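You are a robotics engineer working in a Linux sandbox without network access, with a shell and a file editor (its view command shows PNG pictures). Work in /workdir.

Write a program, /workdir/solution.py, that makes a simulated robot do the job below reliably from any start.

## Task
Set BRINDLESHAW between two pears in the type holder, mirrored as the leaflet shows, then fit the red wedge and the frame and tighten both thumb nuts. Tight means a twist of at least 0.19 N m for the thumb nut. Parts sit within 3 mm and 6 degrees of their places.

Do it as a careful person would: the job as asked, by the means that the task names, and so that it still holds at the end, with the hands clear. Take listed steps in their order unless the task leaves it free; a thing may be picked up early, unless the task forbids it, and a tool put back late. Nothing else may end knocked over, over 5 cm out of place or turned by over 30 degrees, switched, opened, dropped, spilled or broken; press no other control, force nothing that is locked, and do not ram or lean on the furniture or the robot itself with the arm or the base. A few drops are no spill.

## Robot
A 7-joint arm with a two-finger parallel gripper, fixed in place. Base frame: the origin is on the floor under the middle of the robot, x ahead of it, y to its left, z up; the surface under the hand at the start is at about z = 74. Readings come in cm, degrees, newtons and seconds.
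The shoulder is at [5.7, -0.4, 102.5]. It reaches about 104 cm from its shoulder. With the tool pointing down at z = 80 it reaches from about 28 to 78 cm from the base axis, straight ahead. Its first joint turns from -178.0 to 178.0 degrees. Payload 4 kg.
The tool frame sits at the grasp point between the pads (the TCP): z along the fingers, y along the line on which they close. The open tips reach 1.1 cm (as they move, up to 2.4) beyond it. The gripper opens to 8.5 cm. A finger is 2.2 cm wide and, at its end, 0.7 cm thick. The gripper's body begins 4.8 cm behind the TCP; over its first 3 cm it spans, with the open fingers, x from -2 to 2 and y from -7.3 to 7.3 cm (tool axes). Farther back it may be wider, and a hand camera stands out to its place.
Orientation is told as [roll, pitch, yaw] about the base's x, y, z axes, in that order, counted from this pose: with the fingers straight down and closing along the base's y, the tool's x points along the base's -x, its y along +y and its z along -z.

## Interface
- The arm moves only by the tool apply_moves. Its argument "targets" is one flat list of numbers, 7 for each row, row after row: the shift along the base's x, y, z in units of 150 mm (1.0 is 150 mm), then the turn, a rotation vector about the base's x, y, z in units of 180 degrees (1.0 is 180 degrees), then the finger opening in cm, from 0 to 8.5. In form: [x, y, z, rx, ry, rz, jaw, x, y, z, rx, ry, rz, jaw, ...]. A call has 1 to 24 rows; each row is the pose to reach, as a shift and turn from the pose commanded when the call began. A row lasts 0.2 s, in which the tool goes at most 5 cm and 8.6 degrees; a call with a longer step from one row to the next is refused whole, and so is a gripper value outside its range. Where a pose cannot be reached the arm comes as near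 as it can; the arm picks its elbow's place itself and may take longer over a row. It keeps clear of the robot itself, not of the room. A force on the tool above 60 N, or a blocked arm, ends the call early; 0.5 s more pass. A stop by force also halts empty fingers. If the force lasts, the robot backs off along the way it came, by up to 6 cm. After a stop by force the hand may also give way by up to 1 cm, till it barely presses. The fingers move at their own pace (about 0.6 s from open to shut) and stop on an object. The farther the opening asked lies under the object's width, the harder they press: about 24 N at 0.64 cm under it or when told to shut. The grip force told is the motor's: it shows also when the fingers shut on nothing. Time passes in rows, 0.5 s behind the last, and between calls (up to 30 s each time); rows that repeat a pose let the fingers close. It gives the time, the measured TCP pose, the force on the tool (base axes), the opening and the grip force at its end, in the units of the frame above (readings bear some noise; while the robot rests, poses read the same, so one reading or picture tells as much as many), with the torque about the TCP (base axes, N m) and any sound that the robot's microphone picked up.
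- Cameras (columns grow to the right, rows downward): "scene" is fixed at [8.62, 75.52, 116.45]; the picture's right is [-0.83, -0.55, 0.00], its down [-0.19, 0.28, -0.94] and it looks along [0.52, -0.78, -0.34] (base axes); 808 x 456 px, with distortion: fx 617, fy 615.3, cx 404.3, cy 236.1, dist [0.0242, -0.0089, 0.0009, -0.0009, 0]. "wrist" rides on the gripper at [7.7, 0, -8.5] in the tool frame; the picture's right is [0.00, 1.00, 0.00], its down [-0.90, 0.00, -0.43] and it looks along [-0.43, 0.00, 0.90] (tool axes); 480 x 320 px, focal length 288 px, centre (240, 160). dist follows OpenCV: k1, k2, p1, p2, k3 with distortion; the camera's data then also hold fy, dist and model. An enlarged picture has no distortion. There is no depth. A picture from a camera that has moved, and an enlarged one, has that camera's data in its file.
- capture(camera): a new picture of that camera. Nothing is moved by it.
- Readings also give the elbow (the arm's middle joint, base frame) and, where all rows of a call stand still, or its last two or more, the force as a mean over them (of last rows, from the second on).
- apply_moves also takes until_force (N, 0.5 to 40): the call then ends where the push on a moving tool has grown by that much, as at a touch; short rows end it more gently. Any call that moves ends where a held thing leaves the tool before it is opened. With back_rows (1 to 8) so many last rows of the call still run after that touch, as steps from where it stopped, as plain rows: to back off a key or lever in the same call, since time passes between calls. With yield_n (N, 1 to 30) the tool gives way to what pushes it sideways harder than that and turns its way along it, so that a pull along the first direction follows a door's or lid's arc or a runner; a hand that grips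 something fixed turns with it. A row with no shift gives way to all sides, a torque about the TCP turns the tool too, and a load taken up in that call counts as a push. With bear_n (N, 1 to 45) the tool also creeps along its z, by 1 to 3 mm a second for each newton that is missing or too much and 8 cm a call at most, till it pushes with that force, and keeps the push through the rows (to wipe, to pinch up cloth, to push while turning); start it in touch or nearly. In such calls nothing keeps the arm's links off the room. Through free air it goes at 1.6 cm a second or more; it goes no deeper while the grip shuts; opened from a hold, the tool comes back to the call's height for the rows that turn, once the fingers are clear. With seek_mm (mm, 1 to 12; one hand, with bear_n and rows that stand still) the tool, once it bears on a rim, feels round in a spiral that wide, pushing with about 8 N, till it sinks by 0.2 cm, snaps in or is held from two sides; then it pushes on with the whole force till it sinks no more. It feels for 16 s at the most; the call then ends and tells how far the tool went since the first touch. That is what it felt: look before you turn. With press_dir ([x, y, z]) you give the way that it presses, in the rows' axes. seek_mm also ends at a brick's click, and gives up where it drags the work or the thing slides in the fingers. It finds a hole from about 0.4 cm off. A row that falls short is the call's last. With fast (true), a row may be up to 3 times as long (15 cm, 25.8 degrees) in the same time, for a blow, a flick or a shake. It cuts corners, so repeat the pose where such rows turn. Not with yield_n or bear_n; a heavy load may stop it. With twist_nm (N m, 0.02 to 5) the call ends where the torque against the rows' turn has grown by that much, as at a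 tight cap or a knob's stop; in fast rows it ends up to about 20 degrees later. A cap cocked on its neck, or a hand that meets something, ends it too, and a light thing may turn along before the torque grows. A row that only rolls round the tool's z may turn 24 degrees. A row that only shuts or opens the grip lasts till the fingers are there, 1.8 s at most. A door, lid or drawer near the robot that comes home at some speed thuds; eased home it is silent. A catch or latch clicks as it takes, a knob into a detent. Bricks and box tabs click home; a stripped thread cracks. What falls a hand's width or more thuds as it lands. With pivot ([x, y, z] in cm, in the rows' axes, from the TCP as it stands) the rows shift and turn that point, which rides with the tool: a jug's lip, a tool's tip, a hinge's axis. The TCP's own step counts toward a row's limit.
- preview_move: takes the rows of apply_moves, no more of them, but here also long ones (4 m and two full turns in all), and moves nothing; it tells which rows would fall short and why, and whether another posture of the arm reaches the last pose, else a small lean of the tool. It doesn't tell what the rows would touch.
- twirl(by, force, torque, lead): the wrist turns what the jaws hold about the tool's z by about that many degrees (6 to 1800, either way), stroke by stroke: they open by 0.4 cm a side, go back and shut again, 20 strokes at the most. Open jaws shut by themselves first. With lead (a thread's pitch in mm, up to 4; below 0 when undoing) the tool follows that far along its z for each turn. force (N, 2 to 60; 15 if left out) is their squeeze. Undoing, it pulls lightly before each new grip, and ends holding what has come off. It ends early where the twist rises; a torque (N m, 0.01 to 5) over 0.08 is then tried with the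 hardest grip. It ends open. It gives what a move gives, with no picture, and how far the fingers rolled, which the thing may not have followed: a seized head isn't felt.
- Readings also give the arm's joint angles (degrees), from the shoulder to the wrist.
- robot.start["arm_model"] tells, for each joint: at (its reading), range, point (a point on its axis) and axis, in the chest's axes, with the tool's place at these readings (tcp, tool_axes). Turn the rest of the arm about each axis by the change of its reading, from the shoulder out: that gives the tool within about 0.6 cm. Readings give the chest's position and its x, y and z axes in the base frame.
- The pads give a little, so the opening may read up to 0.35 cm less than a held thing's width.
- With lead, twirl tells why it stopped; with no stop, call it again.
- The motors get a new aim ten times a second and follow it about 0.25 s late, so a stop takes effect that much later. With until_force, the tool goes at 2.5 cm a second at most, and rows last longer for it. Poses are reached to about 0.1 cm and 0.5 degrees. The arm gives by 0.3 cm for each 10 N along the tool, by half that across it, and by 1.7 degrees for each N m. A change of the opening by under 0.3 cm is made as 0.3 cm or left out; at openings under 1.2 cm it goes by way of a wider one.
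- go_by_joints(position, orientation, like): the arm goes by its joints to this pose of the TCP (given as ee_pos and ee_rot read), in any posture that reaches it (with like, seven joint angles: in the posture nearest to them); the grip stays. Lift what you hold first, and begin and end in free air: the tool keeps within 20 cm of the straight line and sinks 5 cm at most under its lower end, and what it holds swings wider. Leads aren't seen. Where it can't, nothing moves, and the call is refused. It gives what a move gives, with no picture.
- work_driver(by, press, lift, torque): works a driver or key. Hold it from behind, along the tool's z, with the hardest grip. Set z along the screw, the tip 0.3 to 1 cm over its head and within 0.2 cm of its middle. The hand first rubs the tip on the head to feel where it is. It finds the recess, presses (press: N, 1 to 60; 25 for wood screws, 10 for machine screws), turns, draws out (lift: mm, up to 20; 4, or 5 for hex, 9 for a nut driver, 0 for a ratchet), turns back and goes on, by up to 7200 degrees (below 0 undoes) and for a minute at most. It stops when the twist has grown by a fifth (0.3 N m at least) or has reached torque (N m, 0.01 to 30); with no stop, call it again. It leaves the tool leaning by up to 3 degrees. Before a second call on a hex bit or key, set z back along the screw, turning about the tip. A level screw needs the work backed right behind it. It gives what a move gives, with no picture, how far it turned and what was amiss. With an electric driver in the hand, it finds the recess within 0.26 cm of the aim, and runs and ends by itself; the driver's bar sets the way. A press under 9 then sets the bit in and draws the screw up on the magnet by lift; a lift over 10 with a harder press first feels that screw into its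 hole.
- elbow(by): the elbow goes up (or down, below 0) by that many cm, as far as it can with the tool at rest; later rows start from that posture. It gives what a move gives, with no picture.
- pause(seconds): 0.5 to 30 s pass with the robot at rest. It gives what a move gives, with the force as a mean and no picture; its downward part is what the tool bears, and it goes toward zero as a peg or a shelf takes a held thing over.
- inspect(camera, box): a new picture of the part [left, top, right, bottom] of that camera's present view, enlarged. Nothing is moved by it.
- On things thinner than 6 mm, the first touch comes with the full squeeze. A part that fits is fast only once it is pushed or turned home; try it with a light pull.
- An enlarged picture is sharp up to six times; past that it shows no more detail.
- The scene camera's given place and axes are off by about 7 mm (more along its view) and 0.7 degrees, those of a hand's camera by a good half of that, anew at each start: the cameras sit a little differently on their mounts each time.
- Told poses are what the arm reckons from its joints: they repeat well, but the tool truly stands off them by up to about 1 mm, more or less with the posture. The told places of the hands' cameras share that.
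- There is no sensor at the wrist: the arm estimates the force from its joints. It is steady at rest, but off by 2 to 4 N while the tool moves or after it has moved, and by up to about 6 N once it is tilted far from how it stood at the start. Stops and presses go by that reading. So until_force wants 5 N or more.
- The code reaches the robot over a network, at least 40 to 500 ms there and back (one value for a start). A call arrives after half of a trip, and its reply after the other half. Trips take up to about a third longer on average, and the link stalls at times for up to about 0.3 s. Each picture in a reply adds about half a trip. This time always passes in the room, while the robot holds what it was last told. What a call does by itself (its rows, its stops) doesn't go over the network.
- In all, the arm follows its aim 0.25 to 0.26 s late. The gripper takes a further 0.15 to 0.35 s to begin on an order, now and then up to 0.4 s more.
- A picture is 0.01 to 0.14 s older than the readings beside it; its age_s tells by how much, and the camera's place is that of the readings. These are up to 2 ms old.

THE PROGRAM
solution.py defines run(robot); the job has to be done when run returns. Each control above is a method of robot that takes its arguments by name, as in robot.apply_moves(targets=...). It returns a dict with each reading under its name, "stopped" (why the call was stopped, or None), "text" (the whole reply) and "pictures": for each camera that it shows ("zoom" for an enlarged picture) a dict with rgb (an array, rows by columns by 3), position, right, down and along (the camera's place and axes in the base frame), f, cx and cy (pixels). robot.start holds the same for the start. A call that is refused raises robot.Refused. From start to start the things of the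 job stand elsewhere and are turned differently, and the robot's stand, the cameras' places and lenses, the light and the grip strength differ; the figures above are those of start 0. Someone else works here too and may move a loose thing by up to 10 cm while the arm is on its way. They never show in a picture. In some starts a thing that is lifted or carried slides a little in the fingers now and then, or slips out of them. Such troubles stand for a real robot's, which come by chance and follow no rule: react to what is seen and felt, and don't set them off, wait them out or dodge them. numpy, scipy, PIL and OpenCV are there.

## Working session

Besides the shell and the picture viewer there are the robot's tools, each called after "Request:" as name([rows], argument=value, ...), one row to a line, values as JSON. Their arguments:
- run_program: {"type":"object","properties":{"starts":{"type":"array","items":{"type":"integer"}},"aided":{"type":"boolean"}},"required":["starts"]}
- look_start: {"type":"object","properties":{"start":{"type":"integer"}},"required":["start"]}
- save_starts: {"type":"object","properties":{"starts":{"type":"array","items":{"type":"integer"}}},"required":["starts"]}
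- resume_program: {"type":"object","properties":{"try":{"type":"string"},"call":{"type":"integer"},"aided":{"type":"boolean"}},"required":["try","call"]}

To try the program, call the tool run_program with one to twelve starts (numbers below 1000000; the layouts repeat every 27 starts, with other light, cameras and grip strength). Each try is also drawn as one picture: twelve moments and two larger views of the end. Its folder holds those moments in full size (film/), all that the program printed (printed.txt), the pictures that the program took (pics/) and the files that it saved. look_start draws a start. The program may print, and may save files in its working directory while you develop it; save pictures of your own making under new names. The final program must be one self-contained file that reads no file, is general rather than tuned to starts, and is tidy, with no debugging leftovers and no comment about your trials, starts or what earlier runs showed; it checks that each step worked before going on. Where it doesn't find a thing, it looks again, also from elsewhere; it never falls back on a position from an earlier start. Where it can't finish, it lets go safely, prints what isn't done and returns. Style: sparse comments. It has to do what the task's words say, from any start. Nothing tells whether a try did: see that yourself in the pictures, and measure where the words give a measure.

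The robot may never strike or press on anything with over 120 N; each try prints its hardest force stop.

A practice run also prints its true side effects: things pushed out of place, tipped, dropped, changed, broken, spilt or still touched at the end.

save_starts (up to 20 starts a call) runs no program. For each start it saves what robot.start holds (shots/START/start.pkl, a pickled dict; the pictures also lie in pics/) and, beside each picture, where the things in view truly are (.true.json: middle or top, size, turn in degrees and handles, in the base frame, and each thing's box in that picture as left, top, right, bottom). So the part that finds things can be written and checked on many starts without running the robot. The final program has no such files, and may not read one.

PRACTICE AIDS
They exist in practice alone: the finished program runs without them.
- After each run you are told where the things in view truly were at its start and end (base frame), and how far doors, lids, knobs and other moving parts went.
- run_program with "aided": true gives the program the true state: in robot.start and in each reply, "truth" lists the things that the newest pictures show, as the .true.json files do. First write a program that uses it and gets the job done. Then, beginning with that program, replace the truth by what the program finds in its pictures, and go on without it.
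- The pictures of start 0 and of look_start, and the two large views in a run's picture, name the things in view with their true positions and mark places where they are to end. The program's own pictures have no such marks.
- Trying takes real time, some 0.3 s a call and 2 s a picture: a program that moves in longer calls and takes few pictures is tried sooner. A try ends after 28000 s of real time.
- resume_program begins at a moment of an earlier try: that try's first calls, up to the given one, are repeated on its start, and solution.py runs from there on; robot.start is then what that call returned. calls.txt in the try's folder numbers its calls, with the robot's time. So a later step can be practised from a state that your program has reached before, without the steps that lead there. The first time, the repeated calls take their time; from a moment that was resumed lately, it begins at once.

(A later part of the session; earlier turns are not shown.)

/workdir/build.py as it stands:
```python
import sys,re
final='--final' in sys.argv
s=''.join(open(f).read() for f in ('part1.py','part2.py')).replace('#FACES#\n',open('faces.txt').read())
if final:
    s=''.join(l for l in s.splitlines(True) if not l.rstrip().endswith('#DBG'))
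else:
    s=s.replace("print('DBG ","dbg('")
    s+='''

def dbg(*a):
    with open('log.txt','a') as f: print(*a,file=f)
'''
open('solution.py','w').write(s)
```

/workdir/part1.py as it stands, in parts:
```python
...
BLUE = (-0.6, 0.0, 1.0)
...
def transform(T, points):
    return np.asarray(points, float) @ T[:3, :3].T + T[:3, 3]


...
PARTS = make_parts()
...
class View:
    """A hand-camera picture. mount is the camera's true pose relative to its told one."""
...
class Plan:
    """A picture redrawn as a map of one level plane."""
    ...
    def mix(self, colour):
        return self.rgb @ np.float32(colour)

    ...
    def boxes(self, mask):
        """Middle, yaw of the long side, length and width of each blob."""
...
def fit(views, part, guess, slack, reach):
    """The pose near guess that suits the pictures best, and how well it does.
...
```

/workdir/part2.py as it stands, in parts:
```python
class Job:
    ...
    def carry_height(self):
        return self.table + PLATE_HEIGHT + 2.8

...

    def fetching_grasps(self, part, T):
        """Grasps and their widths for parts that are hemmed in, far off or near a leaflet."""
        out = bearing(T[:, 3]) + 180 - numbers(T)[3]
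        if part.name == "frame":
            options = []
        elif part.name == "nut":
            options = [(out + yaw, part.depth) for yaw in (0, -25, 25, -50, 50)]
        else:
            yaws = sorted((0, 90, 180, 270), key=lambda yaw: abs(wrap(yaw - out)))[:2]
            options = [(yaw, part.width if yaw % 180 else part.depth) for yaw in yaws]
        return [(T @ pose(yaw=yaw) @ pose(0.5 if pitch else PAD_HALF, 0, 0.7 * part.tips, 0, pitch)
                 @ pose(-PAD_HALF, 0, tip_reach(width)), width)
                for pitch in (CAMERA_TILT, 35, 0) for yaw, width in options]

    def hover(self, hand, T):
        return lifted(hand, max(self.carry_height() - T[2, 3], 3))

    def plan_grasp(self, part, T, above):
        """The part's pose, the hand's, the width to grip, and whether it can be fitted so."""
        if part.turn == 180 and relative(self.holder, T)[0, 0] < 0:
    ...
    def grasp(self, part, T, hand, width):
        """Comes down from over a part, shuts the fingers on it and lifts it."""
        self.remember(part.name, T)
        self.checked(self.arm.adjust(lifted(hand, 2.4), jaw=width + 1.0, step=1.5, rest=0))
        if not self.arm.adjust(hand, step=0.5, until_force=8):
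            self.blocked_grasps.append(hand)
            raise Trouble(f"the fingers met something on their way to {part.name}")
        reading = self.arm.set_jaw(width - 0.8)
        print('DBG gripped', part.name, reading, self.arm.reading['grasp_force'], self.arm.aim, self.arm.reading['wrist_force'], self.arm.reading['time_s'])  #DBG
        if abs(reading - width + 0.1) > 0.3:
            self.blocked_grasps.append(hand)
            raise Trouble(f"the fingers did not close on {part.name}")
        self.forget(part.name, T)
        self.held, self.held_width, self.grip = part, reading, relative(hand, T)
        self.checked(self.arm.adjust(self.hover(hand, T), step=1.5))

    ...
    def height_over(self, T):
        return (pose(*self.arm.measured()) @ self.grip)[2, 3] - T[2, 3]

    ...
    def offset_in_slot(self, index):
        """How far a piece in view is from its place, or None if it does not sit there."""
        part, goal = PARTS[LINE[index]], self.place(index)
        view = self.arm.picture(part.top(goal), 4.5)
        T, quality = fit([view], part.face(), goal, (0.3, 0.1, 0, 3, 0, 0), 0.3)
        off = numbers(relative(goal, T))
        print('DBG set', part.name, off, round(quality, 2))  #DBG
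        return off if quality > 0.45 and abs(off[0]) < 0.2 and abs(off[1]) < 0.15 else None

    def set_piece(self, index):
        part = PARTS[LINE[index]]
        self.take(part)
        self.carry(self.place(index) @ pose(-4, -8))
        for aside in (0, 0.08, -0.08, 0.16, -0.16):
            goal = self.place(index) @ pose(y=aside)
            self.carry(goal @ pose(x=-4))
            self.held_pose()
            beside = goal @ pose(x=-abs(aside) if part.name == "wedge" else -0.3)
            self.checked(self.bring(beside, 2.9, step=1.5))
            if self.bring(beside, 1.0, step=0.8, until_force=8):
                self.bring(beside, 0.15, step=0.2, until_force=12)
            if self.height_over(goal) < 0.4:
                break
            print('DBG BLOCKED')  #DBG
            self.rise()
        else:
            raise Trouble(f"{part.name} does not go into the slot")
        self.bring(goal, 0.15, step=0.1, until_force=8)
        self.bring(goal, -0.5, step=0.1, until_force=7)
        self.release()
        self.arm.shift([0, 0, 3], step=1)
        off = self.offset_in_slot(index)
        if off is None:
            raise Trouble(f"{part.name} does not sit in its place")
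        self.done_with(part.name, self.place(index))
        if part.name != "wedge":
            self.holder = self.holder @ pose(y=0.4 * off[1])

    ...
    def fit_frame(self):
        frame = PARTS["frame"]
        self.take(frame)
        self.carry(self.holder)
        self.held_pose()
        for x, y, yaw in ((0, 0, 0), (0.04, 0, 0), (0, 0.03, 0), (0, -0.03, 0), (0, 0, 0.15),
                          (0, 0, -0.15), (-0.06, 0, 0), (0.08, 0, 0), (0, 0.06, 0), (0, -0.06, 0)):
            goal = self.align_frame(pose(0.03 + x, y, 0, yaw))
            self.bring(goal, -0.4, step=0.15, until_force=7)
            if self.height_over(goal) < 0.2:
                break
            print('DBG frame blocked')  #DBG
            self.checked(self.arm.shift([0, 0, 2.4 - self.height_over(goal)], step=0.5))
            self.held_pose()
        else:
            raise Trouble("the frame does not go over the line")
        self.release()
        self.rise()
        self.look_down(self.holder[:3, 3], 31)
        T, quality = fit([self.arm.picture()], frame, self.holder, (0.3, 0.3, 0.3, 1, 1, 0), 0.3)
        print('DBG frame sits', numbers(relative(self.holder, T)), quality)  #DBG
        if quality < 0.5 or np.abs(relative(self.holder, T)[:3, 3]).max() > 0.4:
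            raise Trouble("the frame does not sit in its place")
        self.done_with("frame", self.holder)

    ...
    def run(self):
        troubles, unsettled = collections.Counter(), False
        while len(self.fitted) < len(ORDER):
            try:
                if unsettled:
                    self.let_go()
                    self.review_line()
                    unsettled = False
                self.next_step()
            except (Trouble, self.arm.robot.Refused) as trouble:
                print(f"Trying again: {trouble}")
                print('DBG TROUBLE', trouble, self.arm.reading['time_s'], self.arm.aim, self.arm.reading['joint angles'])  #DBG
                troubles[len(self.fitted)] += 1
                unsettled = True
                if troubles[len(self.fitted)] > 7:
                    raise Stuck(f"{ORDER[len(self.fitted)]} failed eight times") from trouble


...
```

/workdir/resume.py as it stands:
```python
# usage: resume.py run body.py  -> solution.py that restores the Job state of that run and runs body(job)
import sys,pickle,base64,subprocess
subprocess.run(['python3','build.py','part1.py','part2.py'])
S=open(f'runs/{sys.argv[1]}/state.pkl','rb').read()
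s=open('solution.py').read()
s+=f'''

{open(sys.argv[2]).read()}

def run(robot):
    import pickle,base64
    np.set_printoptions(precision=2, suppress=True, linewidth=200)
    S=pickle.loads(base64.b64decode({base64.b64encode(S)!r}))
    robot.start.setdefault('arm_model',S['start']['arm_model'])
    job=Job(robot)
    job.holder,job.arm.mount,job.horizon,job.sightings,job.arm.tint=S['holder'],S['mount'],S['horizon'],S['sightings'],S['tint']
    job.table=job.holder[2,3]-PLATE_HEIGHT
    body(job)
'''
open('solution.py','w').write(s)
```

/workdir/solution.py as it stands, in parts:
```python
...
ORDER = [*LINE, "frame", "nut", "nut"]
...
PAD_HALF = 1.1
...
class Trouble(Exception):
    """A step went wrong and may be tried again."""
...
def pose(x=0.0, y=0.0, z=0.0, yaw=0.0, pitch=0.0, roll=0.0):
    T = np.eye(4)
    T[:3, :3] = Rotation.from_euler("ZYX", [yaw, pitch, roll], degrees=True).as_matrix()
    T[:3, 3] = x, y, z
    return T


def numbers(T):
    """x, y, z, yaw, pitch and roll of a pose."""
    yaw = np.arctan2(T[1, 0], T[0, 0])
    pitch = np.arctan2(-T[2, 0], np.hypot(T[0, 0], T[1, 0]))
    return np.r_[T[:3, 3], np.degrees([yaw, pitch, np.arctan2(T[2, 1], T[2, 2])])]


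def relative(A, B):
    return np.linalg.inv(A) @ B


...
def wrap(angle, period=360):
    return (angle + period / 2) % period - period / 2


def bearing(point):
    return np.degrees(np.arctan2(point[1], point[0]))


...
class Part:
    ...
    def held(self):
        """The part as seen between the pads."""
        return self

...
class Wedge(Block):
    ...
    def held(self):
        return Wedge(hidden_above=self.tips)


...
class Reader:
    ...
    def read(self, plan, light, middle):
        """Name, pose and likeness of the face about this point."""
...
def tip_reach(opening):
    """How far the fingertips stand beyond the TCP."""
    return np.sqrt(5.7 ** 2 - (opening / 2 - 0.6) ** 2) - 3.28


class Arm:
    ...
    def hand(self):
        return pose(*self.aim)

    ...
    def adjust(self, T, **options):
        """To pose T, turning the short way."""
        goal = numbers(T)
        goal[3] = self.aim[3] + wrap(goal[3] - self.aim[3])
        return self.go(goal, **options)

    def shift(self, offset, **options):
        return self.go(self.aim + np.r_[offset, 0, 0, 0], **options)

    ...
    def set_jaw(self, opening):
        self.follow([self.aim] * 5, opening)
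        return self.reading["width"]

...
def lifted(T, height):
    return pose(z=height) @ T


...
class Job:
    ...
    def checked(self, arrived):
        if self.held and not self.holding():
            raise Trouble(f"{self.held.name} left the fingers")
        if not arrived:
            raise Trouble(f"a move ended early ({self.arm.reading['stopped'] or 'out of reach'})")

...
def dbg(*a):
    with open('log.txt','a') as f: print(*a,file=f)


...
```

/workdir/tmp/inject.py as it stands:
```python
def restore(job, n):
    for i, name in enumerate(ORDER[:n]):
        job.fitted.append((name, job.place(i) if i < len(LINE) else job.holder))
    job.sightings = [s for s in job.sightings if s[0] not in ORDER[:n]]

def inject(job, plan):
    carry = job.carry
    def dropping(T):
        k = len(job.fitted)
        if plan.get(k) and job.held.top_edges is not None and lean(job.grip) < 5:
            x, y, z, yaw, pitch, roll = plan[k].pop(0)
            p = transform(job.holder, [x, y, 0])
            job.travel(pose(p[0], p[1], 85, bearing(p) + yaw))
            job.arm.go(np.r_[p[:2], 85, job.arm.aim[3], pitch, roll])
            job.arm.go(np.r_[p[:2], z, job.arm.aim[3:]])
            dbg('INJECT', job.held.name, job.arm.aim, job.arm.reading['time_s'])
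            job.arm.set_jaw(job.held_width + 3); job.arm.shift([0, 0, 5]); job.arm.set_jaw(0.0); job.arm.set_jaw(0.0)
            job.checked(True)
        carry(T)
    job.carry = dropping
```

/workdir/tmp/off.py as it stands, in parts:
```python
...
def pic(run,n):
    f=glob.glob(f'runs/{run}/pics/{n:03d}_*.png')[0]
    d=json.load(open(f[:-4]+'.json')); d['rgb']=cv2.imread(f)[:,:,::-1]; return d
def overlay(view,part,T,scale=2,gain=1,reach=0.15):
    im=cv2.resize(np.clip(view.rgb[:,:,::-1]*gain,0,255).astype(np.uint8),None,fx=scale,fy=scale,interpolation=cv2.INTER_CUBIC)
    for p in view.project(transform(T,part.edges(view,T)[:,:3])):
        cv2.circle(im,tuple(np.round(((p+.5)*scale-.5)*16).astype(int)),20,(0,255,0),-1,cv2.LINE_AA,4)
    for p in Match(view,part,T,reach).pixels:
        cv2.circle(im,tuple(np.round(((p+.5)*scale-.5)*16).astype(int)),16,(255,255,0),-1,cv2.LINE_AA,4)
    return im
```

```bash
cd /workdir && grep -h "^set" runs/023_*/log.txt | awk '{gsub(/[\[\]]/," "); print $2,$3,$4,$NF}' | sort -k2 -n | awk '{printf "%s(%s,%s,%s) ",$1,$2,$3,$4}'; echo; for s in 5 11 13 14; do grep -A14 "gripped wedge" runs/023_start$s/log.txt | grep -E "bring|set|held|BLOCK"; echo; done
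cat tmp/inject.py > tmp/body.py; cat >> tmp/body.py <<'E'
def body(job):
    restore(job, 14)
    carry = job.carry
    plan = [(0.5, 10.5, 3, 0), (0, 8, 3, 0), (0, 0.7, 0, 0), (0, 5.5, 2, 0), (0, 3, 1, 0), (0.5, 1.7, 0, 5)]
    def dropping(T):
        if plan and job.held.name == 'frame':
            x, y, yaw, pitch = plan.pop(0)
            carry(job.holder @ pose(x, y, 0, yaw, pitch))
            dbg('INJECT', x, y, job.arm.aim, job.arm.reading['time_s'])
            job.arm.set_jaw(job.held_width + 1.5); job.arm.shift([0, 0, 5]); job.arm.set_jaw(0.0); job.arm.set_jaw(0.0)
            job.checked(True)
        carry(T)
    job.carry = dropping
    ORDER[15:] = []
    job.run()
E
python3 resume.py 023_start13 tmp/body.py; sed -i 's/troubles\[len(self.fitted)\] > 7/troubles[len(self.fitted)] > 15/' solution.py
```

```text
*(-0.11,0.02,1.0) A(-0.11,0.04,1.0) W(-0.09,0.02,1.0) W(-0.08,0.02,1.0) H(-0.07,-0.01,1.0) N(-0.07,-0.02,1.0) *(-0.06,-0.02,1.0) E(-0.06,-0.04,1.0) R(-0.06,0.01,1.0) *(-0.05,-0.,1.0) A(-0.05,-0.,1.0) H(-0.05,-0.02,1.0) N(-0.05,0.02,1.0) S(-0.05,0.,1.0) *(-0.04,-0.03,1.0) B(-0.04,0.03,1.0) D(-0.04,-0.01,1.0) E(-0.04,-0.,1.0) I(-0.04,-0.,1.0) *(-0.03,0.04,1.0) L(-0.03,-0.,1.0) N(-0.03,-0.01,1.0) R(-0.03,0.04,1.0) B(-0.02,0.05,1.0) D(-0.02,-0.02,1.0) I(-0.02,0.02,1.0) L(-0.02,-0.01,1.0) N(-0.02,0.01,1.0) S(-0.02,0.,1.0) *(-0.01,0.02,1.0) E(-0.01,0.03,0.98) R(-0.01,-0.01,1.0) B(-0.,0.02,1.0) B(0.,-0.01,1.0) D(-0.,0.01,1.0) H(-0.,-0.03,1.0) I(-0.,0.,1.0) S(-0.,0.,1.0) *(0.01,-0.01,1.0) A(0.01,0.,1.0) D(0.01,0.03,1.0) E(0.01,-0.02,1.0) L(0.01,0.01,1.0) R(0.01,0.,1.0) S(0.01,-0.01,1.0) wedge(0.01,-0.,0.99) *(0.02,0.01,1.0) H(0.02,0.,1.0) I(0.02,0.01,1.0) L(0.02,-0.,1.0) wedge(0.02,-0.01,1.0) I(0.03,-0.,1.0) L(0.03,-0.,1.0) W(0.03,0.01,1.0) L(0.04,-0.01,1.0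) L(0.04,0.01,1.0) W(0.04,-0.,1.0) W(0.04,0.01,1.0) W(0.06,0.01,1.0) A(0.07,-0.,1.0) wedge(0.17,0.02,0.99) wedge(0.18,0.01,0.98) 
held wedge [-0.27  0.03  0.05 -0.07  2.68  0.01] 0.79 tight 0.65 SLID 549.8
 bring 2.9 True [ 0.05 -0.01  2.91  0.09 -0.32 -0.08] [0.5, 1.0, -2.1]
 bring 1.0 False [-0.04  0.    2.19  0.09 -0.22 -0.08] [0.2, 1.2, -1.0]
BLOCKED
held wedge [ 0.05 -0.    0.09 -0.34  0.18  0.06] 0.91 tight 0.86  555.4
 bring 2.9 True [ 0.09  0.03  2.94  0.16  0.06 -0.02] [0.3, 0.8, -1.7]
 bring 1.0 True [ 0.01 -0.02  0.99  0.25  0.16 -0.12] [0.7, 3.5, -1.1]
 bring 0.15 True [ 0.05 -0.04  0.19  0.15  0.06 -0.12] [0.1, 1.5, 0.0]
 bring 0.15 True [-0.03 -0.04  0.19  0.25  0.26 -0.12] [-0.5, 3.1, 0.1]
 bring -0.5 False [-0.03 -0.05  0.17  0.16  0.06 -0.02] [0.3, 1.6, 0.4]
set wedge [ 0.18  0.01  0.    0.11 -0.    0.  ] 0.98

held wedge [ 0.12  0.04 -0.02 -0.09 -0.12 -0.  ] 0.82 tight 0.77  583.7
 bring 2.9 True [ 0.    0.03  2.9   0.07 -0.02 -0.  ] [-0.3, 0.3, 2.5]
 bring 1.0 True [ 0.02  0.04  1.02 -0.03 -0.02 -0.  ] [-1.0, 0.1, 2.7]
 bring 0.15 True [ 0.01  0.02  0.17  0.07 -0.02 -0.  ] [-1.1, 0.0, 2.4]
 bring 0.15 True [ 0.02  0.03  0.2  -0.03 -0.02 -0.  ] [-0.9, 0.0, 2.5]
 bring -0.5 False [ 0.    0.04  0.04 -0.03 -0.02 -0.  ] [-0.9, -0.6, 3.7]
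set wedge [ 0.01 -0.    0.    0.01 -0.    0.  ] 0.99
held frame [-0.06  0.01  0.01 -0.17 -0.1   0.03] 0.93 tight 0.88  611.1
 bring 2.0 True [-0.03 -0.03  1.93 -0.41  0.1  -0.07] [0.2, -0.4, 1.6]

held wedge [-0.06 -0.02  0.04 -0.27  1.18  0.04] 0.85 tight 0.8  704.6
 bring 2.9 True [ 0.    0.01  2.86 -0.22  0.08  0.14] [-1.4, 0.0, 1.7]
 bring 1.0 True [-0.02  0.02  0.97 -0.22  0.08  0.04] [-1.7, 0.6, 1.0]
 bring 0.15 True [-0.02  0.07  0.27 -0.22 -0.02  0.14] [-0.9, -0.6, 3.3]
 bring 0.15 True [-0.03  0.07  0.27 -0.22  0.08  0.14] [-1.0, -0.5, 3.2]
 bring -0.5 False [-0.03  0.05  0.27 -0.22  0.08  0.04] [-0.2, -0.8, 0.9]
set wedge [ 0.17  0.02  0.    0.15 -0.    0.  ] 0.99
held frame [ 0.03 -0.01  0.01  0.32 -0.28 -0.05] 0.95 tight 0.9  739.4
 bring 2.0 True [ 0.01 -0.04  1.97  0.06  0.02  0.06] [-1.1, 1.2, 0.6]

held wedge [ 0.05 -0.04 -0.   -0.22  0.31  0.03] 0.62 tight 0.57  940.2
 bring 2.9 True [ 0.02 -0.07  2.84 -0.19  0.21  0.03] [-0.2, 1.0, 0.7]
 bring 1.0 True [ 0.04  0.    0.98 -0.19  0.21  0.03] [-1.0, -0.8, 0.8]
 bring 0.15 True [ 0.05 -0.02  0.1  -0.19  0.21  0.03] [-0.7, -0.2, 0.8]
 bring 0.15 True [ 0.05 -0.01  0.12 -0.19  0.21  0.03] [-0.6, -0.2, 0.8]
 bring -0.5 True [ 0.01  0.03 -0.05 -0.19  0.11  0.03] [-2.9, 0.5, 6.5]
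set wedge [ 0.02 -0.01  0.   -0.01 -0.    0.  ] 1.0
held frame [ 0.04 -0.07  0.02 -0.07  0.01 -0.04] 0.93 tight 0.88  972.9
 bring 2.0 True [ 0.06 -0.02  2.01 -0.13 -0.19  0.16] [0.1, 0.5, 0.6]
```

Request:
resume_program(try="023_start13", call=375)

```text
start 13: the program crashed; ended at 787 s after 30 calls; force stops 0; side effects: none; picture: runs/025_start13/film.png
truly, at the start (base frame, cm): pear ornament middle [51.4, 34.6, 75.6], turned 122.0 degrees; letter b type middle [58.7, 31.1, 75.6], turned 30.0 degrees; letter r type middle [60.4, -28.7, 75.6], turned -90.0 degrees; letter i type middle [46.0, 32.7, 75.6], turned -75.0 degrees; letter n type middle [66.5, -39.9, 75.6], turned 106.0 degrees; letter d type middle [47.9, 27.3, 75.6], turned -73.0 degrees; letter l type middle [60.6, -34.4, 75.6], turned 174.0 degrees; letter e type middle [66.3, -34.2, 75.6], turned -82.0 degrees; letter s type middle [53.3, 29.2, 75.6], turned -61.0 degrees; letter h type middle [54.9, 41.9, 75.6], turned -82.0 degrees; letter a type middle [44.2, 38.1, 75.6], turned -157.0 degrees; letter w type middle [49.5, 40.0, 75.6], turned -84.0 degrees; pear ornament middle [60.8, -40.1, 75.6], turned -84.0 degrees; locking wedge middle [54.9, -34.6, 75.4], turned 2.0 degrees; locking frame middle [67.8, 0.3, 75.7], turned -85.0 degrees; thumb nut middle [75.7, 13.3, 74.5], turned -113.0 degrees
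truly, at the end (base frame, cm): pear ornament middle [56.5, -9.8, 77.2], turned -90.0 degrees; letter b type middle [56.5, -8.3, 77.2], turned -90.0 degrees; letter r type middle [56.5, -6.7, 77.2], turned -90.0 degrees; letter i type middle [56.5, -5.5, 77.2], turned -90.0 degrees; letter n type middle [56.5, -4.3, 77.2], turned -90.0 degrees; letter d type middle [56.5, -2.7, 77.2], turned -90.0 degrees; letter l type middle [56.5, -1.3, 77.2], turned -90.0 degrees; letter e type middle [56.5, 0.1, 77.2], turned -90.0 degrees; letter s type middle [56.5, 1.6, 77.2], turned -90.0 degrees; letter h type middle [56.5, 3.1, 77.2], turned -90.0 degrees; letter a type middle [56.5, 4.7, 77.2], turned -90.0 degrees; letter w type middle [56.5, 6.6, 77.2], turned -90.0 degrees; pear ornament middle [56.5, 8.4, 77.2], turned -90.0 degrees; locking wedge middle [56.5, 9.7, 77.0], turned 90.0 degrees; locking frame middle [64.8, -0.3, 75.2], turned -90.0 degrees; thumb nut middle [75.7, 13.3, 74.5], turned -113.0 degrees
Trying again: frame left the fingers
Trying again: frame left the fingers
Traceback (most recent call last):
  File "solution.py", line 1484, in run
    body(job)
    ~~~~^^^^^
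  File "solution.py", line 1473, in body
    job.run()
    ~~~~~~~^^
  File "solution.py", line 1411, in run
    self.next_step()
    ~~~~~~~~~~~~~~^^
  File "solution.py", line 1386, in next_step
    self.fit_frame()
    ~~~~~~~~~~~~~~^^
  File "solution.py", line 1311, in fit_frame
    self.take(frame)
    ~~~~~~~~~^^^^^^^
  File "solution.py", line 1112, in take
    T, hand, width, working = self.find(part)
                              ~~~~~~~~~^^^^^^
  File "solution.py", line 1085, in find
    plan = None if part.name == "wedge" and self.wedge_fell else self.approach(part, rough)
                                                                 ~~~~~~~~~~~~~^^^^^^^^^^^^^
  File "solution.py", line 1077, in approach
    plan = self.plan_grasp(part, T, above)
  File "solution.py", line 1038, in plan_grasp
    raise Stuck(f"{part.name} is out of reach")
<run_path>.Stuck: frame is out of reach
```

```bash
cd /workdir && grep -v -E "^ bring|crowding|elbow" runs/025_start13/log.txt | cut -c1-200; ls runs/025_start13/pics | tail -8; cat tmp/m.py; python3 tmp/m.py tmp/a.png 3 1 $(ls runs/025_start13/pics/*.png | tail -6)
```

```text
examine frame [ 67.72   0.3   75.42 -84.85   0.     0.65] 0.97
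gripped frame 4.61 38.5 [ 67.38   3.78  77.68 275.15   0.     0.65] [-1.6, -0.5, 1.0] 737.8
INJECT 0.5 10.5 [ 66.75   2.94  81.84 272.96  -0.     0.  ] 741.1
TROUBLE frame left the fingers 749.5 [ 66.75   2.94  86.84 272.96  -0.     0.  ] [-7.1, 51.1, -21.5, 63.3, 17.8, 68.4, 79.3]
examine frame [ 66.91  -0.45  75.45 -87.39  -0.08   0.59] 0.97
gripped frame 4.61 38.2 [ 66.72   3.05  77.7  272.61  -0.08   0.59] [-2.5, -1.4, 1.2] 765.2
INJECT 0 8 [ 64.25   3.44  81.84 272.96  -0.     0.  ] 768.5
TROUBLE frame left the fingers 777.0 [ 64.25   3.44  86.84 272.96  -0.     0.  ] [-7.7, 47.9, -22.0, 70.4, 17.9, 64.7, 77.9]
examine frame [ 64.82  -0.32  74.76 -90.08  -0.31  21.15] 0.96
442_zoom.json
442_zoom.png
444_zoom.json
444_zoom.png
456_zoom.json
456_zoom.png
458_zoom.json
458_zoom.png
import sys, cv2, numpy as np
# usage: m.py out ncols scale files...
out,n,sc=sys.argv[1],int(sys.argv[2]),float(sys.argv[3])
ims=[]
for f in sys.argv[4:]:
    im=cv2.imread(f); im=cv2.resize(im,None,fx=sc,fy=sc,interpolation=cv2.INTER_AREA if sc<1 else cv2.INTER_CUBIC)
    cv2.putText(im,f.split('/')[-1][:-4],(3,14),0,0.45,(0,255,255),1); ims.append(im)
H=max(i.shape[0] for i in ims);W=max(i.shape[1] for i in ims)
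ims=[cv2.copyMakeBorder(i,0,H-i.shape[0],0,W-i.shape[1],0) for i in ims]
while len(ims)%n: ims.append(np.zeros_like(ims[0]))
cv2.imwrite(out,np.vstack([np.hstack(ims[i:i+n]) for i in range(0,len(ims),n)]))
```

View /workdir/tmp/a.png

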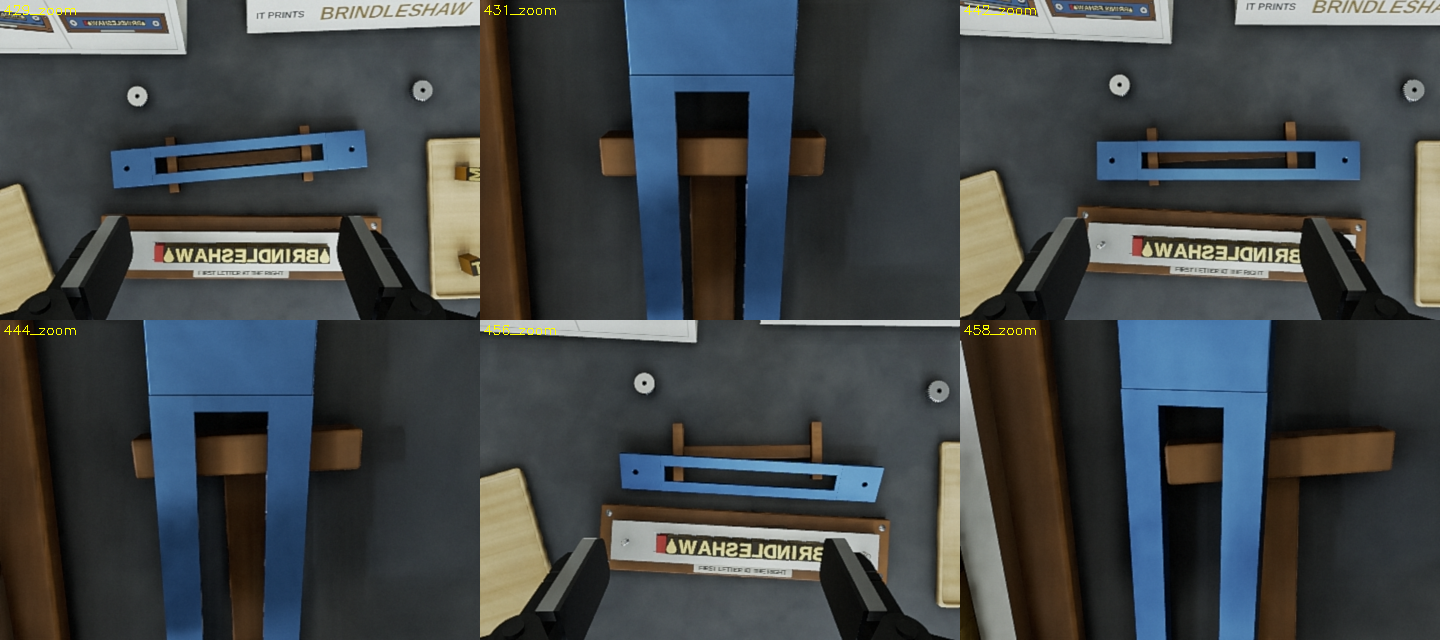

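```bash
cd /workdir && python3 - <<'E'
s=open('part2.py').read()
old=s[s.index('    def fetching_grasps'):s.index('    def hover(')]
new='''    def fetching_grasps(self, part, T):
        """Grasps and their widths for parts that are askew, hemmed in, far off or near a leaflet."""
        if part.name == "frame":
            rolls = np.radians(numbers(T)[5]) * np.array([0.3, 0.6, 1.0])
            return [(T @ pose(roll=-np.degrees(roll))
                     @ pose(x, 0, tip_reach(part.depth) - part.depth / 2 * abs(np.sin(roll)), yaw),
                     part.depth * np.cos(roll) + part.height * abs(np.sin(roll)))
                    for roll in rolls for x, yaw in ((-3.5, 0), (3.5, 180))]
        out = bearing(T[:, 3]) + 180 - numbers(T)[3]
        if part.name == "nut":
            options = [(out + yaw, part.depth) for yaw in (0, -25, 25, -50, 50)]
        else:
            yaws = sorted((0, 90, 180, 270), key=lambda yaw: abs(wrap(yaw - out)))[:2]
            options = [(yaw, part.width if yaw % 180 else part.depth) for yaw in yaws]
        return [(T @ pose(yaw=yaw) @ pose(0.5 if pitch else PAD_HALF, 0, 0.7 * part.tips, 0, pitch)
                 @ pose(-PAD_HALF, 0, tip_reach(width)), width)
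                for pitch in (CAMERA_TILT, 35, 0) for yaw, width in options]

'''
s=s.replace(old,new)
s=s.replace('''        if not self.arm.adjust(hand, step=0.5, until_force=8):
            self.blocked_grasps.append(hand)
            raise Trouble(f"the fingers met something on their way to {part.name}")
''','''        if not self.arm.adjust(hand, step=0.5, until_force=8):
            if self.arm.aim[2] > hand[2, 3] + 0.5:
                self.blocked_grasps.append(hand)
                raise Trouble(f"the fingers met something on their way to {part.name}")
            self.arm.shift([0, 0, 0.1])
''')
s=s.replace('''        self.held, self.held_width, self.grip = part, reading, relative(hand, T)
        self.checked(self.arm.adjust(self.hover(hand, T), step=1.5))''','''        self.held, self.held_width, self.grip = part, reading, relative(self.arm.hand(), T)
        self.checked(self.arm.adjust(self.hover(hand, T), step=1.5))''')
s=s.replace('''        return lifted(hand, max(self.carry_height() - T[2, 3], 3))''','''        return lifted(hand, max(self.carry_height() - T[2, 3], 3))''')
s=s.replace("abs(off[0]) < 0.2 and abs(off[1]) < 0.15","abs(off[0]) < 0.27 and abs(off[1]) < 0.15")
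s=s.replace("if self.height_over(goal) < 0.4:","if self.height_over(goal) < 0.43:")
s=s.replace("self.holder, (0.3, 0.3, 0.3, 1, 1, 0), 0.3)","self.holder, (0.3, 0.3, 0.3, 1, 0, 0), 0.3)")
s=s.replace("np.abs(relative(self.holder, T)[:3, 3]).max() > 0.4","np.abs(relative(self.holder, T)[:3, 3]).max() > 0.5")
open('part2.py','w').write(s)
s=open('tmp/body.py').read()
s=s.replace("(0.5, 10.5, 3, 0), ","")
open('tmp/body.py','w').write(s)
E
python3 resume.py 023_start13 tmp/body.py; sed -i 's/troubles\[len(self.fitted)\] > 7/troubles[len(self.fitted)] > 15/' solution.py
```

```text
(no output)
```

Request:
resume_program(try="023_start13", call=375)

```text
start 13: the program crashed; ended at 955 s after 168 calls; force stops 0; side effects: none; picture: runs/026_start13/film.png
truly, at the start (base frame, cm): pear ornament middle [51.4, 34.6, 75.6], turned 122.0 degrees; letter b type middle [58.7, 31.1, 75.6], turned 30.0 degrees; letter r type middle [60.4, -28.7, 75.6], turned -90.0 degrees; letter i type middle [46.0, 32.7, 75.6], turned -75.0 degrees; letter n type middle [66.5, -39.9, 75.6], turned 106.0 degrees; letter d type middle [47.9, 27.3, 75.6], turned -73.0 degrees; letter l type middle [60.6, -34.4, 75.6], turned 174.0 degrees; letter e type middle [66.3, -34.2, 75.6], turned -82.0 degrees; letter s type middle [53.3, 29.2, 75.6], turned -61.0 degrees; letter h type middle [54.9, 41.9, 75.6], turned -82.0 degrees; letter a type middle [44.2, 38.1, 75.6], turned -157.0 degrees; letter w type middle [49.5, 40.0, 75.6], turned -84.0 degrees; pear ornament middle [60.8, -40.1, 75.6], turned -84.0 degrees; locking wedge middle [54.9, -34.6, 75.4], turned 2.0 degrees; locking frame middle [67.8, 0.3, 75.7], turned -85.0 degrees; thumb nut middle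 [75.7, 13.3, 74.5], turned -113.0 degrees
truly, at the end (base frame, cm): pear ornament middle [56.5, -9.8, 77.2], turned -90.0 degrees; letter b type middle [56.5, -8.3, 77.2], turned -90.0 degrees; letter r type middle [56.5, -6.7, 77.2], turned -90.0 degrees; letter i type middle [56.5, -5.5, 77.2], turned -90.0 degrees; letter n type middle [56.5, -4.3, 77.2], turned -90.0 degrees; letter d type middle [56.5, -2.7, 77.2], turned -90.0 degrees; letter l type middle [56.5, -1.3, 77.2], turned -90.0 degrees; letter e type middle [56.5, 0.1, 77.2], turned -90.0 degrees; letter s type middle [56.5, 1.6, 77.2], turned -90.0 degrees; letter h type middle [56.5, 3.1, 77.2], turned -90.0 degrees; letter a type middle [56.5, 4.7, 77.2], turned -90.0 degrees; letter w type middle [56.5, 6.6, 77.2], turned -90.0 degrees; pear ornament middle [56.5, 8.4, 77.2], turned -90.0 degrees; locking wedge middle [56.5, 9.7, 77.0], turned 90.0 degrees; locking frame middle [59.2, -0.4, 77.0], turned -85.0 degrees; thumb nut middle [75.7, 13.3, 74.5], turned -113.0 degrees
Trying again: frame left the fingers
Trying again: frame left the fingers
Traceback (most recent call last):
  File "solution.py", line 1490, in run
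    body(job)
    ~~~~^^^^^
  File "solution.py", line 1479, in body
    job.run()
    ~~~~~~~^^
  File "solution.py", line 1417, in run
    self.next_step()
    ~~~~~~~~~~~~~~^^
  File "solution.py", line 1392, in next_step
    self.fit_frame()
    ~~~~~~~~~~~~~~^^
  File "solution.py", line 1317, in fit_frame
    self.take(frame)
    ~~~~~~~~~^^^^^^^
  File "solution.py", line 1118, in take
    T, hand, width, working = self.find(part)
                              ~~~~~~~~~^^^^^^
  File "solution.py", line 1095, in find
    raise Stuck(f"{part.name} was not found")
<run_path>.Stuck: frame was not found
```

```bash
cd /workdir && grep -v -E "crowding|elbow" runs/026_start13/log.txt | cut -c1-200;  python3 tmp/m.py tmp/a.png 3 1 $(ls runs/026_start13/pics/*.png | tail -n +3 | sed -n 3,11p)
```

```text
examine frame [ 67.72   0.3   75.42 -84.85  -0.02   0.69] 0.98
gripped frame 4.61 38.5 [ 67.38   3.78  77.68 275.15  -0.02   0.69] [-2.0, -0.7, 1.1] 737.8
INJECT 0 8 [ 64.25   3.44  81.84 272.96   0.    -0.  ] 741.1
TROUBLE frame left the fingers 749.5 [ 64.25   3.44  86.84 272.96   0.    -0.  ] [-7.6, 47.9, -21.8, 70.3, 17.7, 64.9, 77.9]
examine frame [ 64.61  -0.3   74.76 -91.7   -0.22  21.27] 0.95
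examine frame [ 64.58  -0.32  75.01 -91.78  -0.51  22.69] 0.96
gripped frame 4.64 38.4 [ 64.18   3.21  76.8  268.22  -0.51  15.88] [-3.3, -1.5, 4.9] 767.7
INJECT 0 0.7 [ 57.36   3.45  81.45 269.96   0.    -6.81] 771.7
TROUBLE frame left the fingers 780.0 [ 57.36   3.45  86.45 269.96   0.    -6.81] [-12.1, 46.0, -29.2, 78.6, 21.2, 67.8, 69.9]
not seen from above frame [57.36  3.45 73.98  0.   -0.    0.  ]
candidates frame None []
candidates frame 61 [('frame', [58.8, -0.3])]
not seen from above frame [58.76 -0.29 76.02 95.29 -0.    0.  ]
candidates frame 48 []
candidates frame 72 []
candidates frame 38 []
```

View /workdir/tmp/a.png

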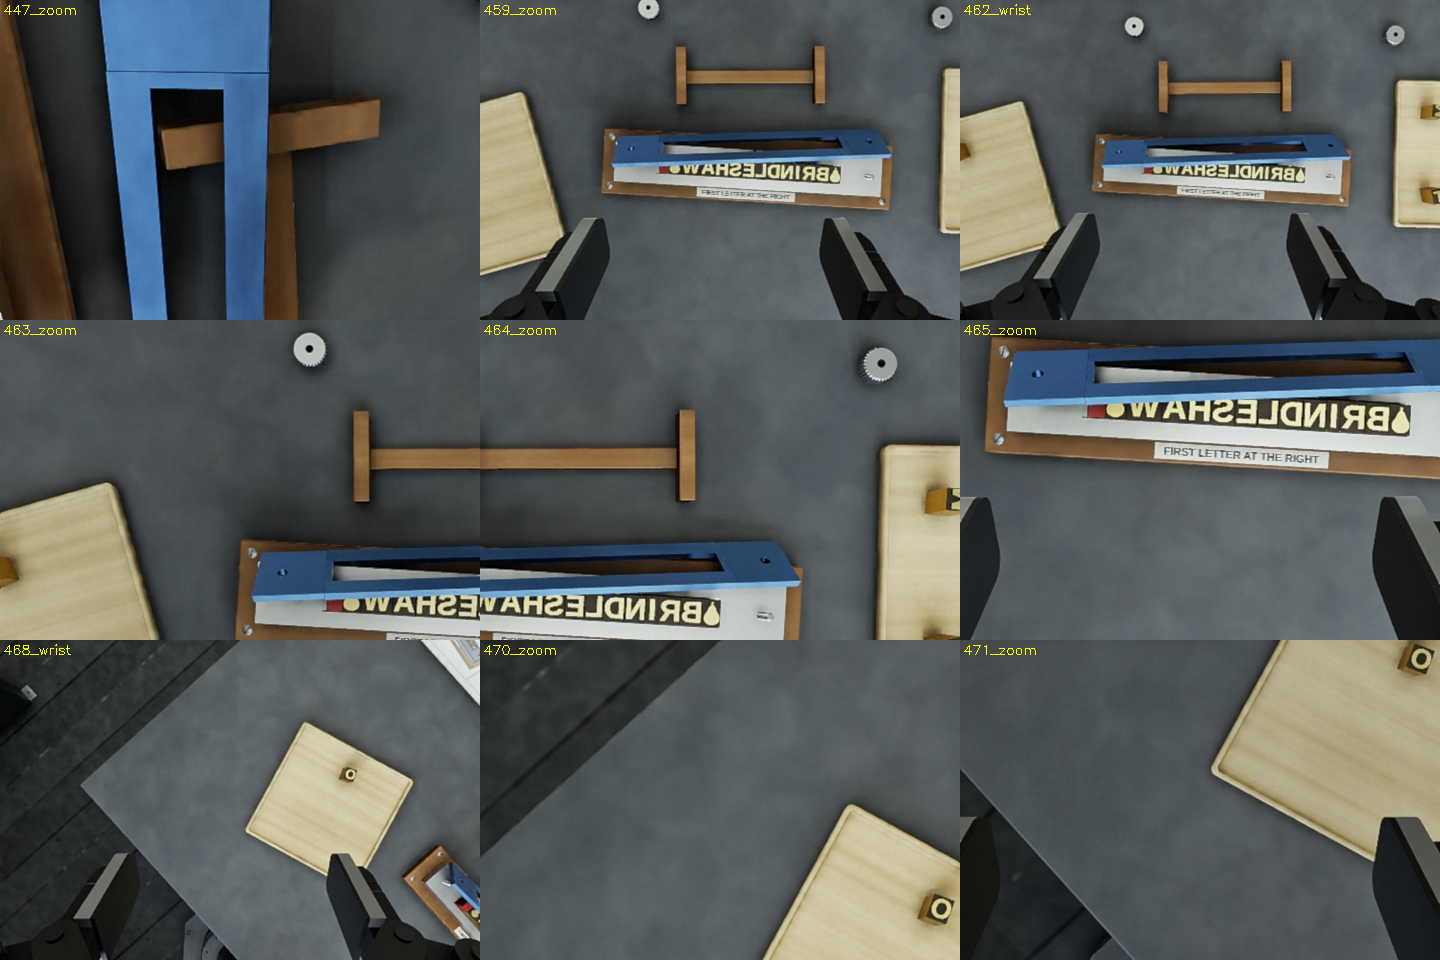

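```bash
cd /workdir && python3 build.py && cat > tmp/f.py <<'E'
import sys; sys.path.insert(0,'tmp')
from off import *
import time
S=pickle.load(open('runs/023_start13/state.pkl','rb'))
class Frame(Part):
    def __init__(self, part):
        super().__init__(part.name,(part.width,part.depth,part.height),part.tips,part.top_edges,180)
    def edges(self, view, T):
        e=self.top_edges.copy()
        eye=relative(T,view.pose)[:3,3]
        e[np.cross(e[:,3:6],eye-e[:,:3])[:,2]<0,2]=0
        return e
ims=[]
for run,n in (('026_start13',459),('026_start13',462),('025_start13',456),('025_start13',429)):
    view=View(pic(run,n),S['mount'],S['tint'])
    for part in (PARTS['frame'],Frame(PARTS['frame'])):
        z=75.4
        plan = Plan(view, z + part.height, 0.12)
        image = cv2.GaussianBlur(plan.mix(BLUE), (0, 0), 1)
        low, high = np.percentile(image[plan.seen], [40, 99])
        res=[]
        t=time.time()
        for share in (0.35,):
            for middle, yaw, length, width in plan.boxes(image > low + share * (high - low)):
                if abs(length-31.6)<4:
                    print('box',middle,yaw,length,width)
                    for roll in (0,25,-25,50,-50,70,-70):
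                        T,q=fit([view],part,pose(*middle[:2],z,yaw,0,roll),(1,1,1,2,1,8),1.0)
                        res.append((q,roll,T))
        res.sort(key=lambda r:-r[0])
        print(n,type(part).__name__,round(time.time()-t,2))
        for q,roll,T in res[:4]: print('  ',round(q,2),roll,numbers(T),transform(T,[0,0,0.3]))
        if n==459 or n==456: ims.append(overlay(view,part,res[0][2],2)[150:450])
cv2.imwrite('tmp/a.png',np.vstack(ims))
E
python3 tmp/f.py
```

```text
box [56.62 -0.53 76.  ] 94.83042001724243 33.74381469726563 8.416063842773438
459 Part 0.18
   1.0 70 [56.73  0.38 74.8  95.3   0.11 90.87] [57.03  0.4  74.79]
   0.6 0 [56.33 -0.05 76.15 89.87 -0.33  0.56] [56.33 -0.05 76.45]
   0.6 25 [56.33 -0.05 76.14 89.87 -0.29  0.55] [56.33 -0.05 76.44]
   0.6 -25 [56.35 -0.17 76.51 89.67 -2.54  1.06] [56.36 -0.18 76.81]
box [56.62 -0.53 76.  ] 94.83042001724243 33.74381469726563 8.416063842773438
459 Frame 0.21
   0.55 25 [56.31  0.14 76.08 90.04  1.53  0.76] [56.31  0.14 76.38]
   0.55 -25 [56.31  0.13 76.08 90.03  1.5   0.69] [56.31  0.14 76.38]
   0.55 0 [56.31  0.13 76.08 90.03  1.51  0.66] [56.31  0.14 76.38]
   0.48 70 [56.38 -0.15 76.56 95.31 -0.92 66.28] [56.65 -0.12 76.68]
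box [56.6  -0.54 76.  ] 95.1669487953186 33.647039794921874 8.531637268066406
462 Part 0.2
   1.0 70 [56.6   1.28 72.32 95.32  2.84 91.05] [56.9   1.3  72.31]
   0.59 25 [56.34 -0.16 76.38 89.71 -2.    0.98] [56.34 -0.17 76.68]
   0.57 0 [56.35 -0.22 76.53 89.62 -2.96  1.06] [56.35 -0.24 76.83]
   0.5 -70 [ 56.9   -0.34  76.93  95.3   -1.02 -53.58] [56.66 -0.37 77.11]
box [56.6  -0.54 76.  ] 95.1669487953186 33.647039794921874 8.531637268066406
462 Frame 0.19
   0.56 0 [56.3   0.07 76.13 89.97  0.86  0.59] [56.31  0.08 76.43]
   0.54 25 [56.3   0.12 76.06 90.03  1.47  0.55] [56.3   0.13 76.36]
   0.48 70 [56.32 -0.15 76.41 95.33 -0.58 63.6 ] [56.58 -0.13 76.54]
   0.47 -70 [ 56.74  -0.67  77.78  95.28  -3.82 -56.88] [56.49 -0.7  77.95]
box [64.52 -0.4  76.  ] 90.0 31.919999999999998 4.4399999999999995
456 Part 0.2
   1.0 0 [ 64.77  -0.34  74.83  89.93  -0.07 -22.91] [64.65 -0.34 75.1 ]
   1.0 -25 [ 64.77  -0.34  74.83  89.93  -0.07 -22.91] [64.65 -0.34 75.1 ]
   1.0 -50 [ 64.77  -0.34  74.83  89.93  -0.06 -22.92] [64.65 -0.34 75.1 ]
   1.0 -70 [ 64.77  -0.34  74.83  89.93  -0.06 -22.93] [64.65 -0.34 75.1 ]
box [64.52 -0.4  76.  ] 90.0 31.919999999999998 4.4399999999999995
456 Frame 0.21
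   0.98 0 [ 64.65  -0.36  75.11  89.94  -0.57 -22.94] [64.54 -0.37 75.38]
   0.98 -25 [ 64.65  -0.36  75.11  89.94  -0.57 -22.94] [64.54 -0.37 75.38]
   0.98 -50 [ 64.65  -0.36  75.11  89.94  -0.57 -22.94] [64.54 -0.37 75.38]
   0.98 -70 [ 64.65  -0.36  75.11  89.94  -0.57 -22.94] [64.54 -0.37 75.38]
box [67.64  0.26 76.  ] 95.069420337677 31.84862548828125 4.958097839355468
box [ 85.75 -14.95  76.  ] 92.29061007499695 28.695551147460936 3.9569320678710938
429 Part 0.39
   0.99 0 [67.63  0.34 75.28 95.16  0.45  0.01] [67.63  0.34 75.58]
   0.99 25 [67.63  0.34 75.28 95.16  0.46  0.04] [67.63  0.34 75.58]
   0.99 -25 [67.63  0.34 75.28 95.16  0.45 -0.01] [67.63  0.34 75.58]
   0.99 50 [67.63  0.34 75.28 95.16  0.46  0.06] [67.63  0.34 75.58]
box [67.64  0.26 76.  ] 95.069420337677 31.84862548828125 4.958097839355468
box [ 85.75 -14.95  76.  ] 92.29061007499695 28.695551147460936 3.9569320678710938
429 Frame 0.4
   0.91 0 [67.63  0.33 75.3  95.15  0.33  0.14] [67.63  0.33 75.6 ]
   0.91 25 [67.63  0.33 75.31 95.15  0.35  0.18] [67.63  0.33 75.61]
   0.91 -25 [67.63  0.33 75.3  95.15  0.33  0.13] [67.63  0.33 75.6 ]
   0.91 50 [67.63  0.33 75.3  95.15  0.32  0.18] [67.63  0.33 75.6 ]
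```

```bash
cd /workdir && python3 - <<'E'
s=open('tmp/f.py').read()
s=s.replace("        e=self.top_edges.copy()\n","        e=self.top_edges.copy(); e[:,6:]=(-1,0,1)\n")
s=s.replace("for part in (PARTS['frame'],Frame(PARTS['frame'])):","for part in (Frame(PARTS['frame']),):")
s=s.replace("plan.mix(BLUE)","plan.mix((-1,0,1))").replace("(0.35,)","(0.25,)").replace("(0,25,-25,50,-50,70,-70)","(0,40,-40)")
s=s.replace("('025_start13',429))","('025_start13',429),('026_start13',465))")
open('tmp/f.py','w').write(s)
E
python3 tmp/f.py
```

```text
box [58.95 -0.28 76.  ] 94.96974039077759 33.635262451171876 4.070310516357422
459 Frame 0.11
   0.73 0 [58.84 -0.36 76.77 95.27 -3.66 43.81] [59.05 -0.36 76.99]
   0.73 40 [58.84 -0.37 76.78 95.28 -3.71 43.81] [59.05 -0.36 77.  ]
   0.51 -40 [ 59.13  -0.52  77.4   95.26  -3.59 -50.33] [58.9  -0.55 77.59]
box [58.94 -0.33 76.  ] 95.05724859237671 33.6357421875 4.1587294006347655
462 Frame 0.1
   0.78 0 [58.83 -0.35 76.71 95.31 -3.66 44.2 ] [59.04 -0.35 76.93]
   0.78 40 [58.83 -0.35 76.71 95.3  -3.65 44.2 ] [59.04 -0.35 76.93]
   0.59 -40 [ 59.13  -0.42  77.08  95.28  -2.8  -50.2 ] [58.9  -0.45 77.27]
box [64.58 -0.4  76.  ] 90.0 32.15999267578125 4.559999084472656
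456 Frame 0.11
   0.95 0 [ 64.66  -0.33  75.04  89.94  -0.05 -23.02] [64.54 -0.33 75.32]
   0.95 -40 [ 64.66  -0.33  75.04  89.94  -0.06 -23.04] [64.54 -0.33 75.32]
   0.69 40 [64.53 -0.24 74.77 89.96  1.26 18.09] [64.63 -0.24 75.05]
box [67.64  0.28 76.  ] 95.14276456832886 32.06209350585937 5.199469299316406
429 Frame 0.1
   0.9 -40 [67.63  0.35 75.22 95.18  0.51 -0.09] [67.63  0.35 75.52]
   0.9 0 [67.63  0.35 75.22 95.18  0.5  -0.07] [67.63  0.35 75.52]
   0.9 40 [67.63  0.35 75.22 95.18  0.54 -0.03] [67.63  0.35 75.52]
box [58.79  1.62 76.  ] 95.14276456832886 29.701635131835936 4.011470947265625
465 Frame 0.1
   0.62 0 [ 59.08   1.31  71.85  95.21  -2.71 -42.72] [58.88  1.28 72.07]
   0.58 -40 [ 59.05   0.95  75.05  95.27  -3.47 -47.71] [58.83  0.92 75.25]
   0.58 40 [58.73  0.64 76.99 95.25 -3.05 44.75] [58.94  0.64 77.2 ]
```

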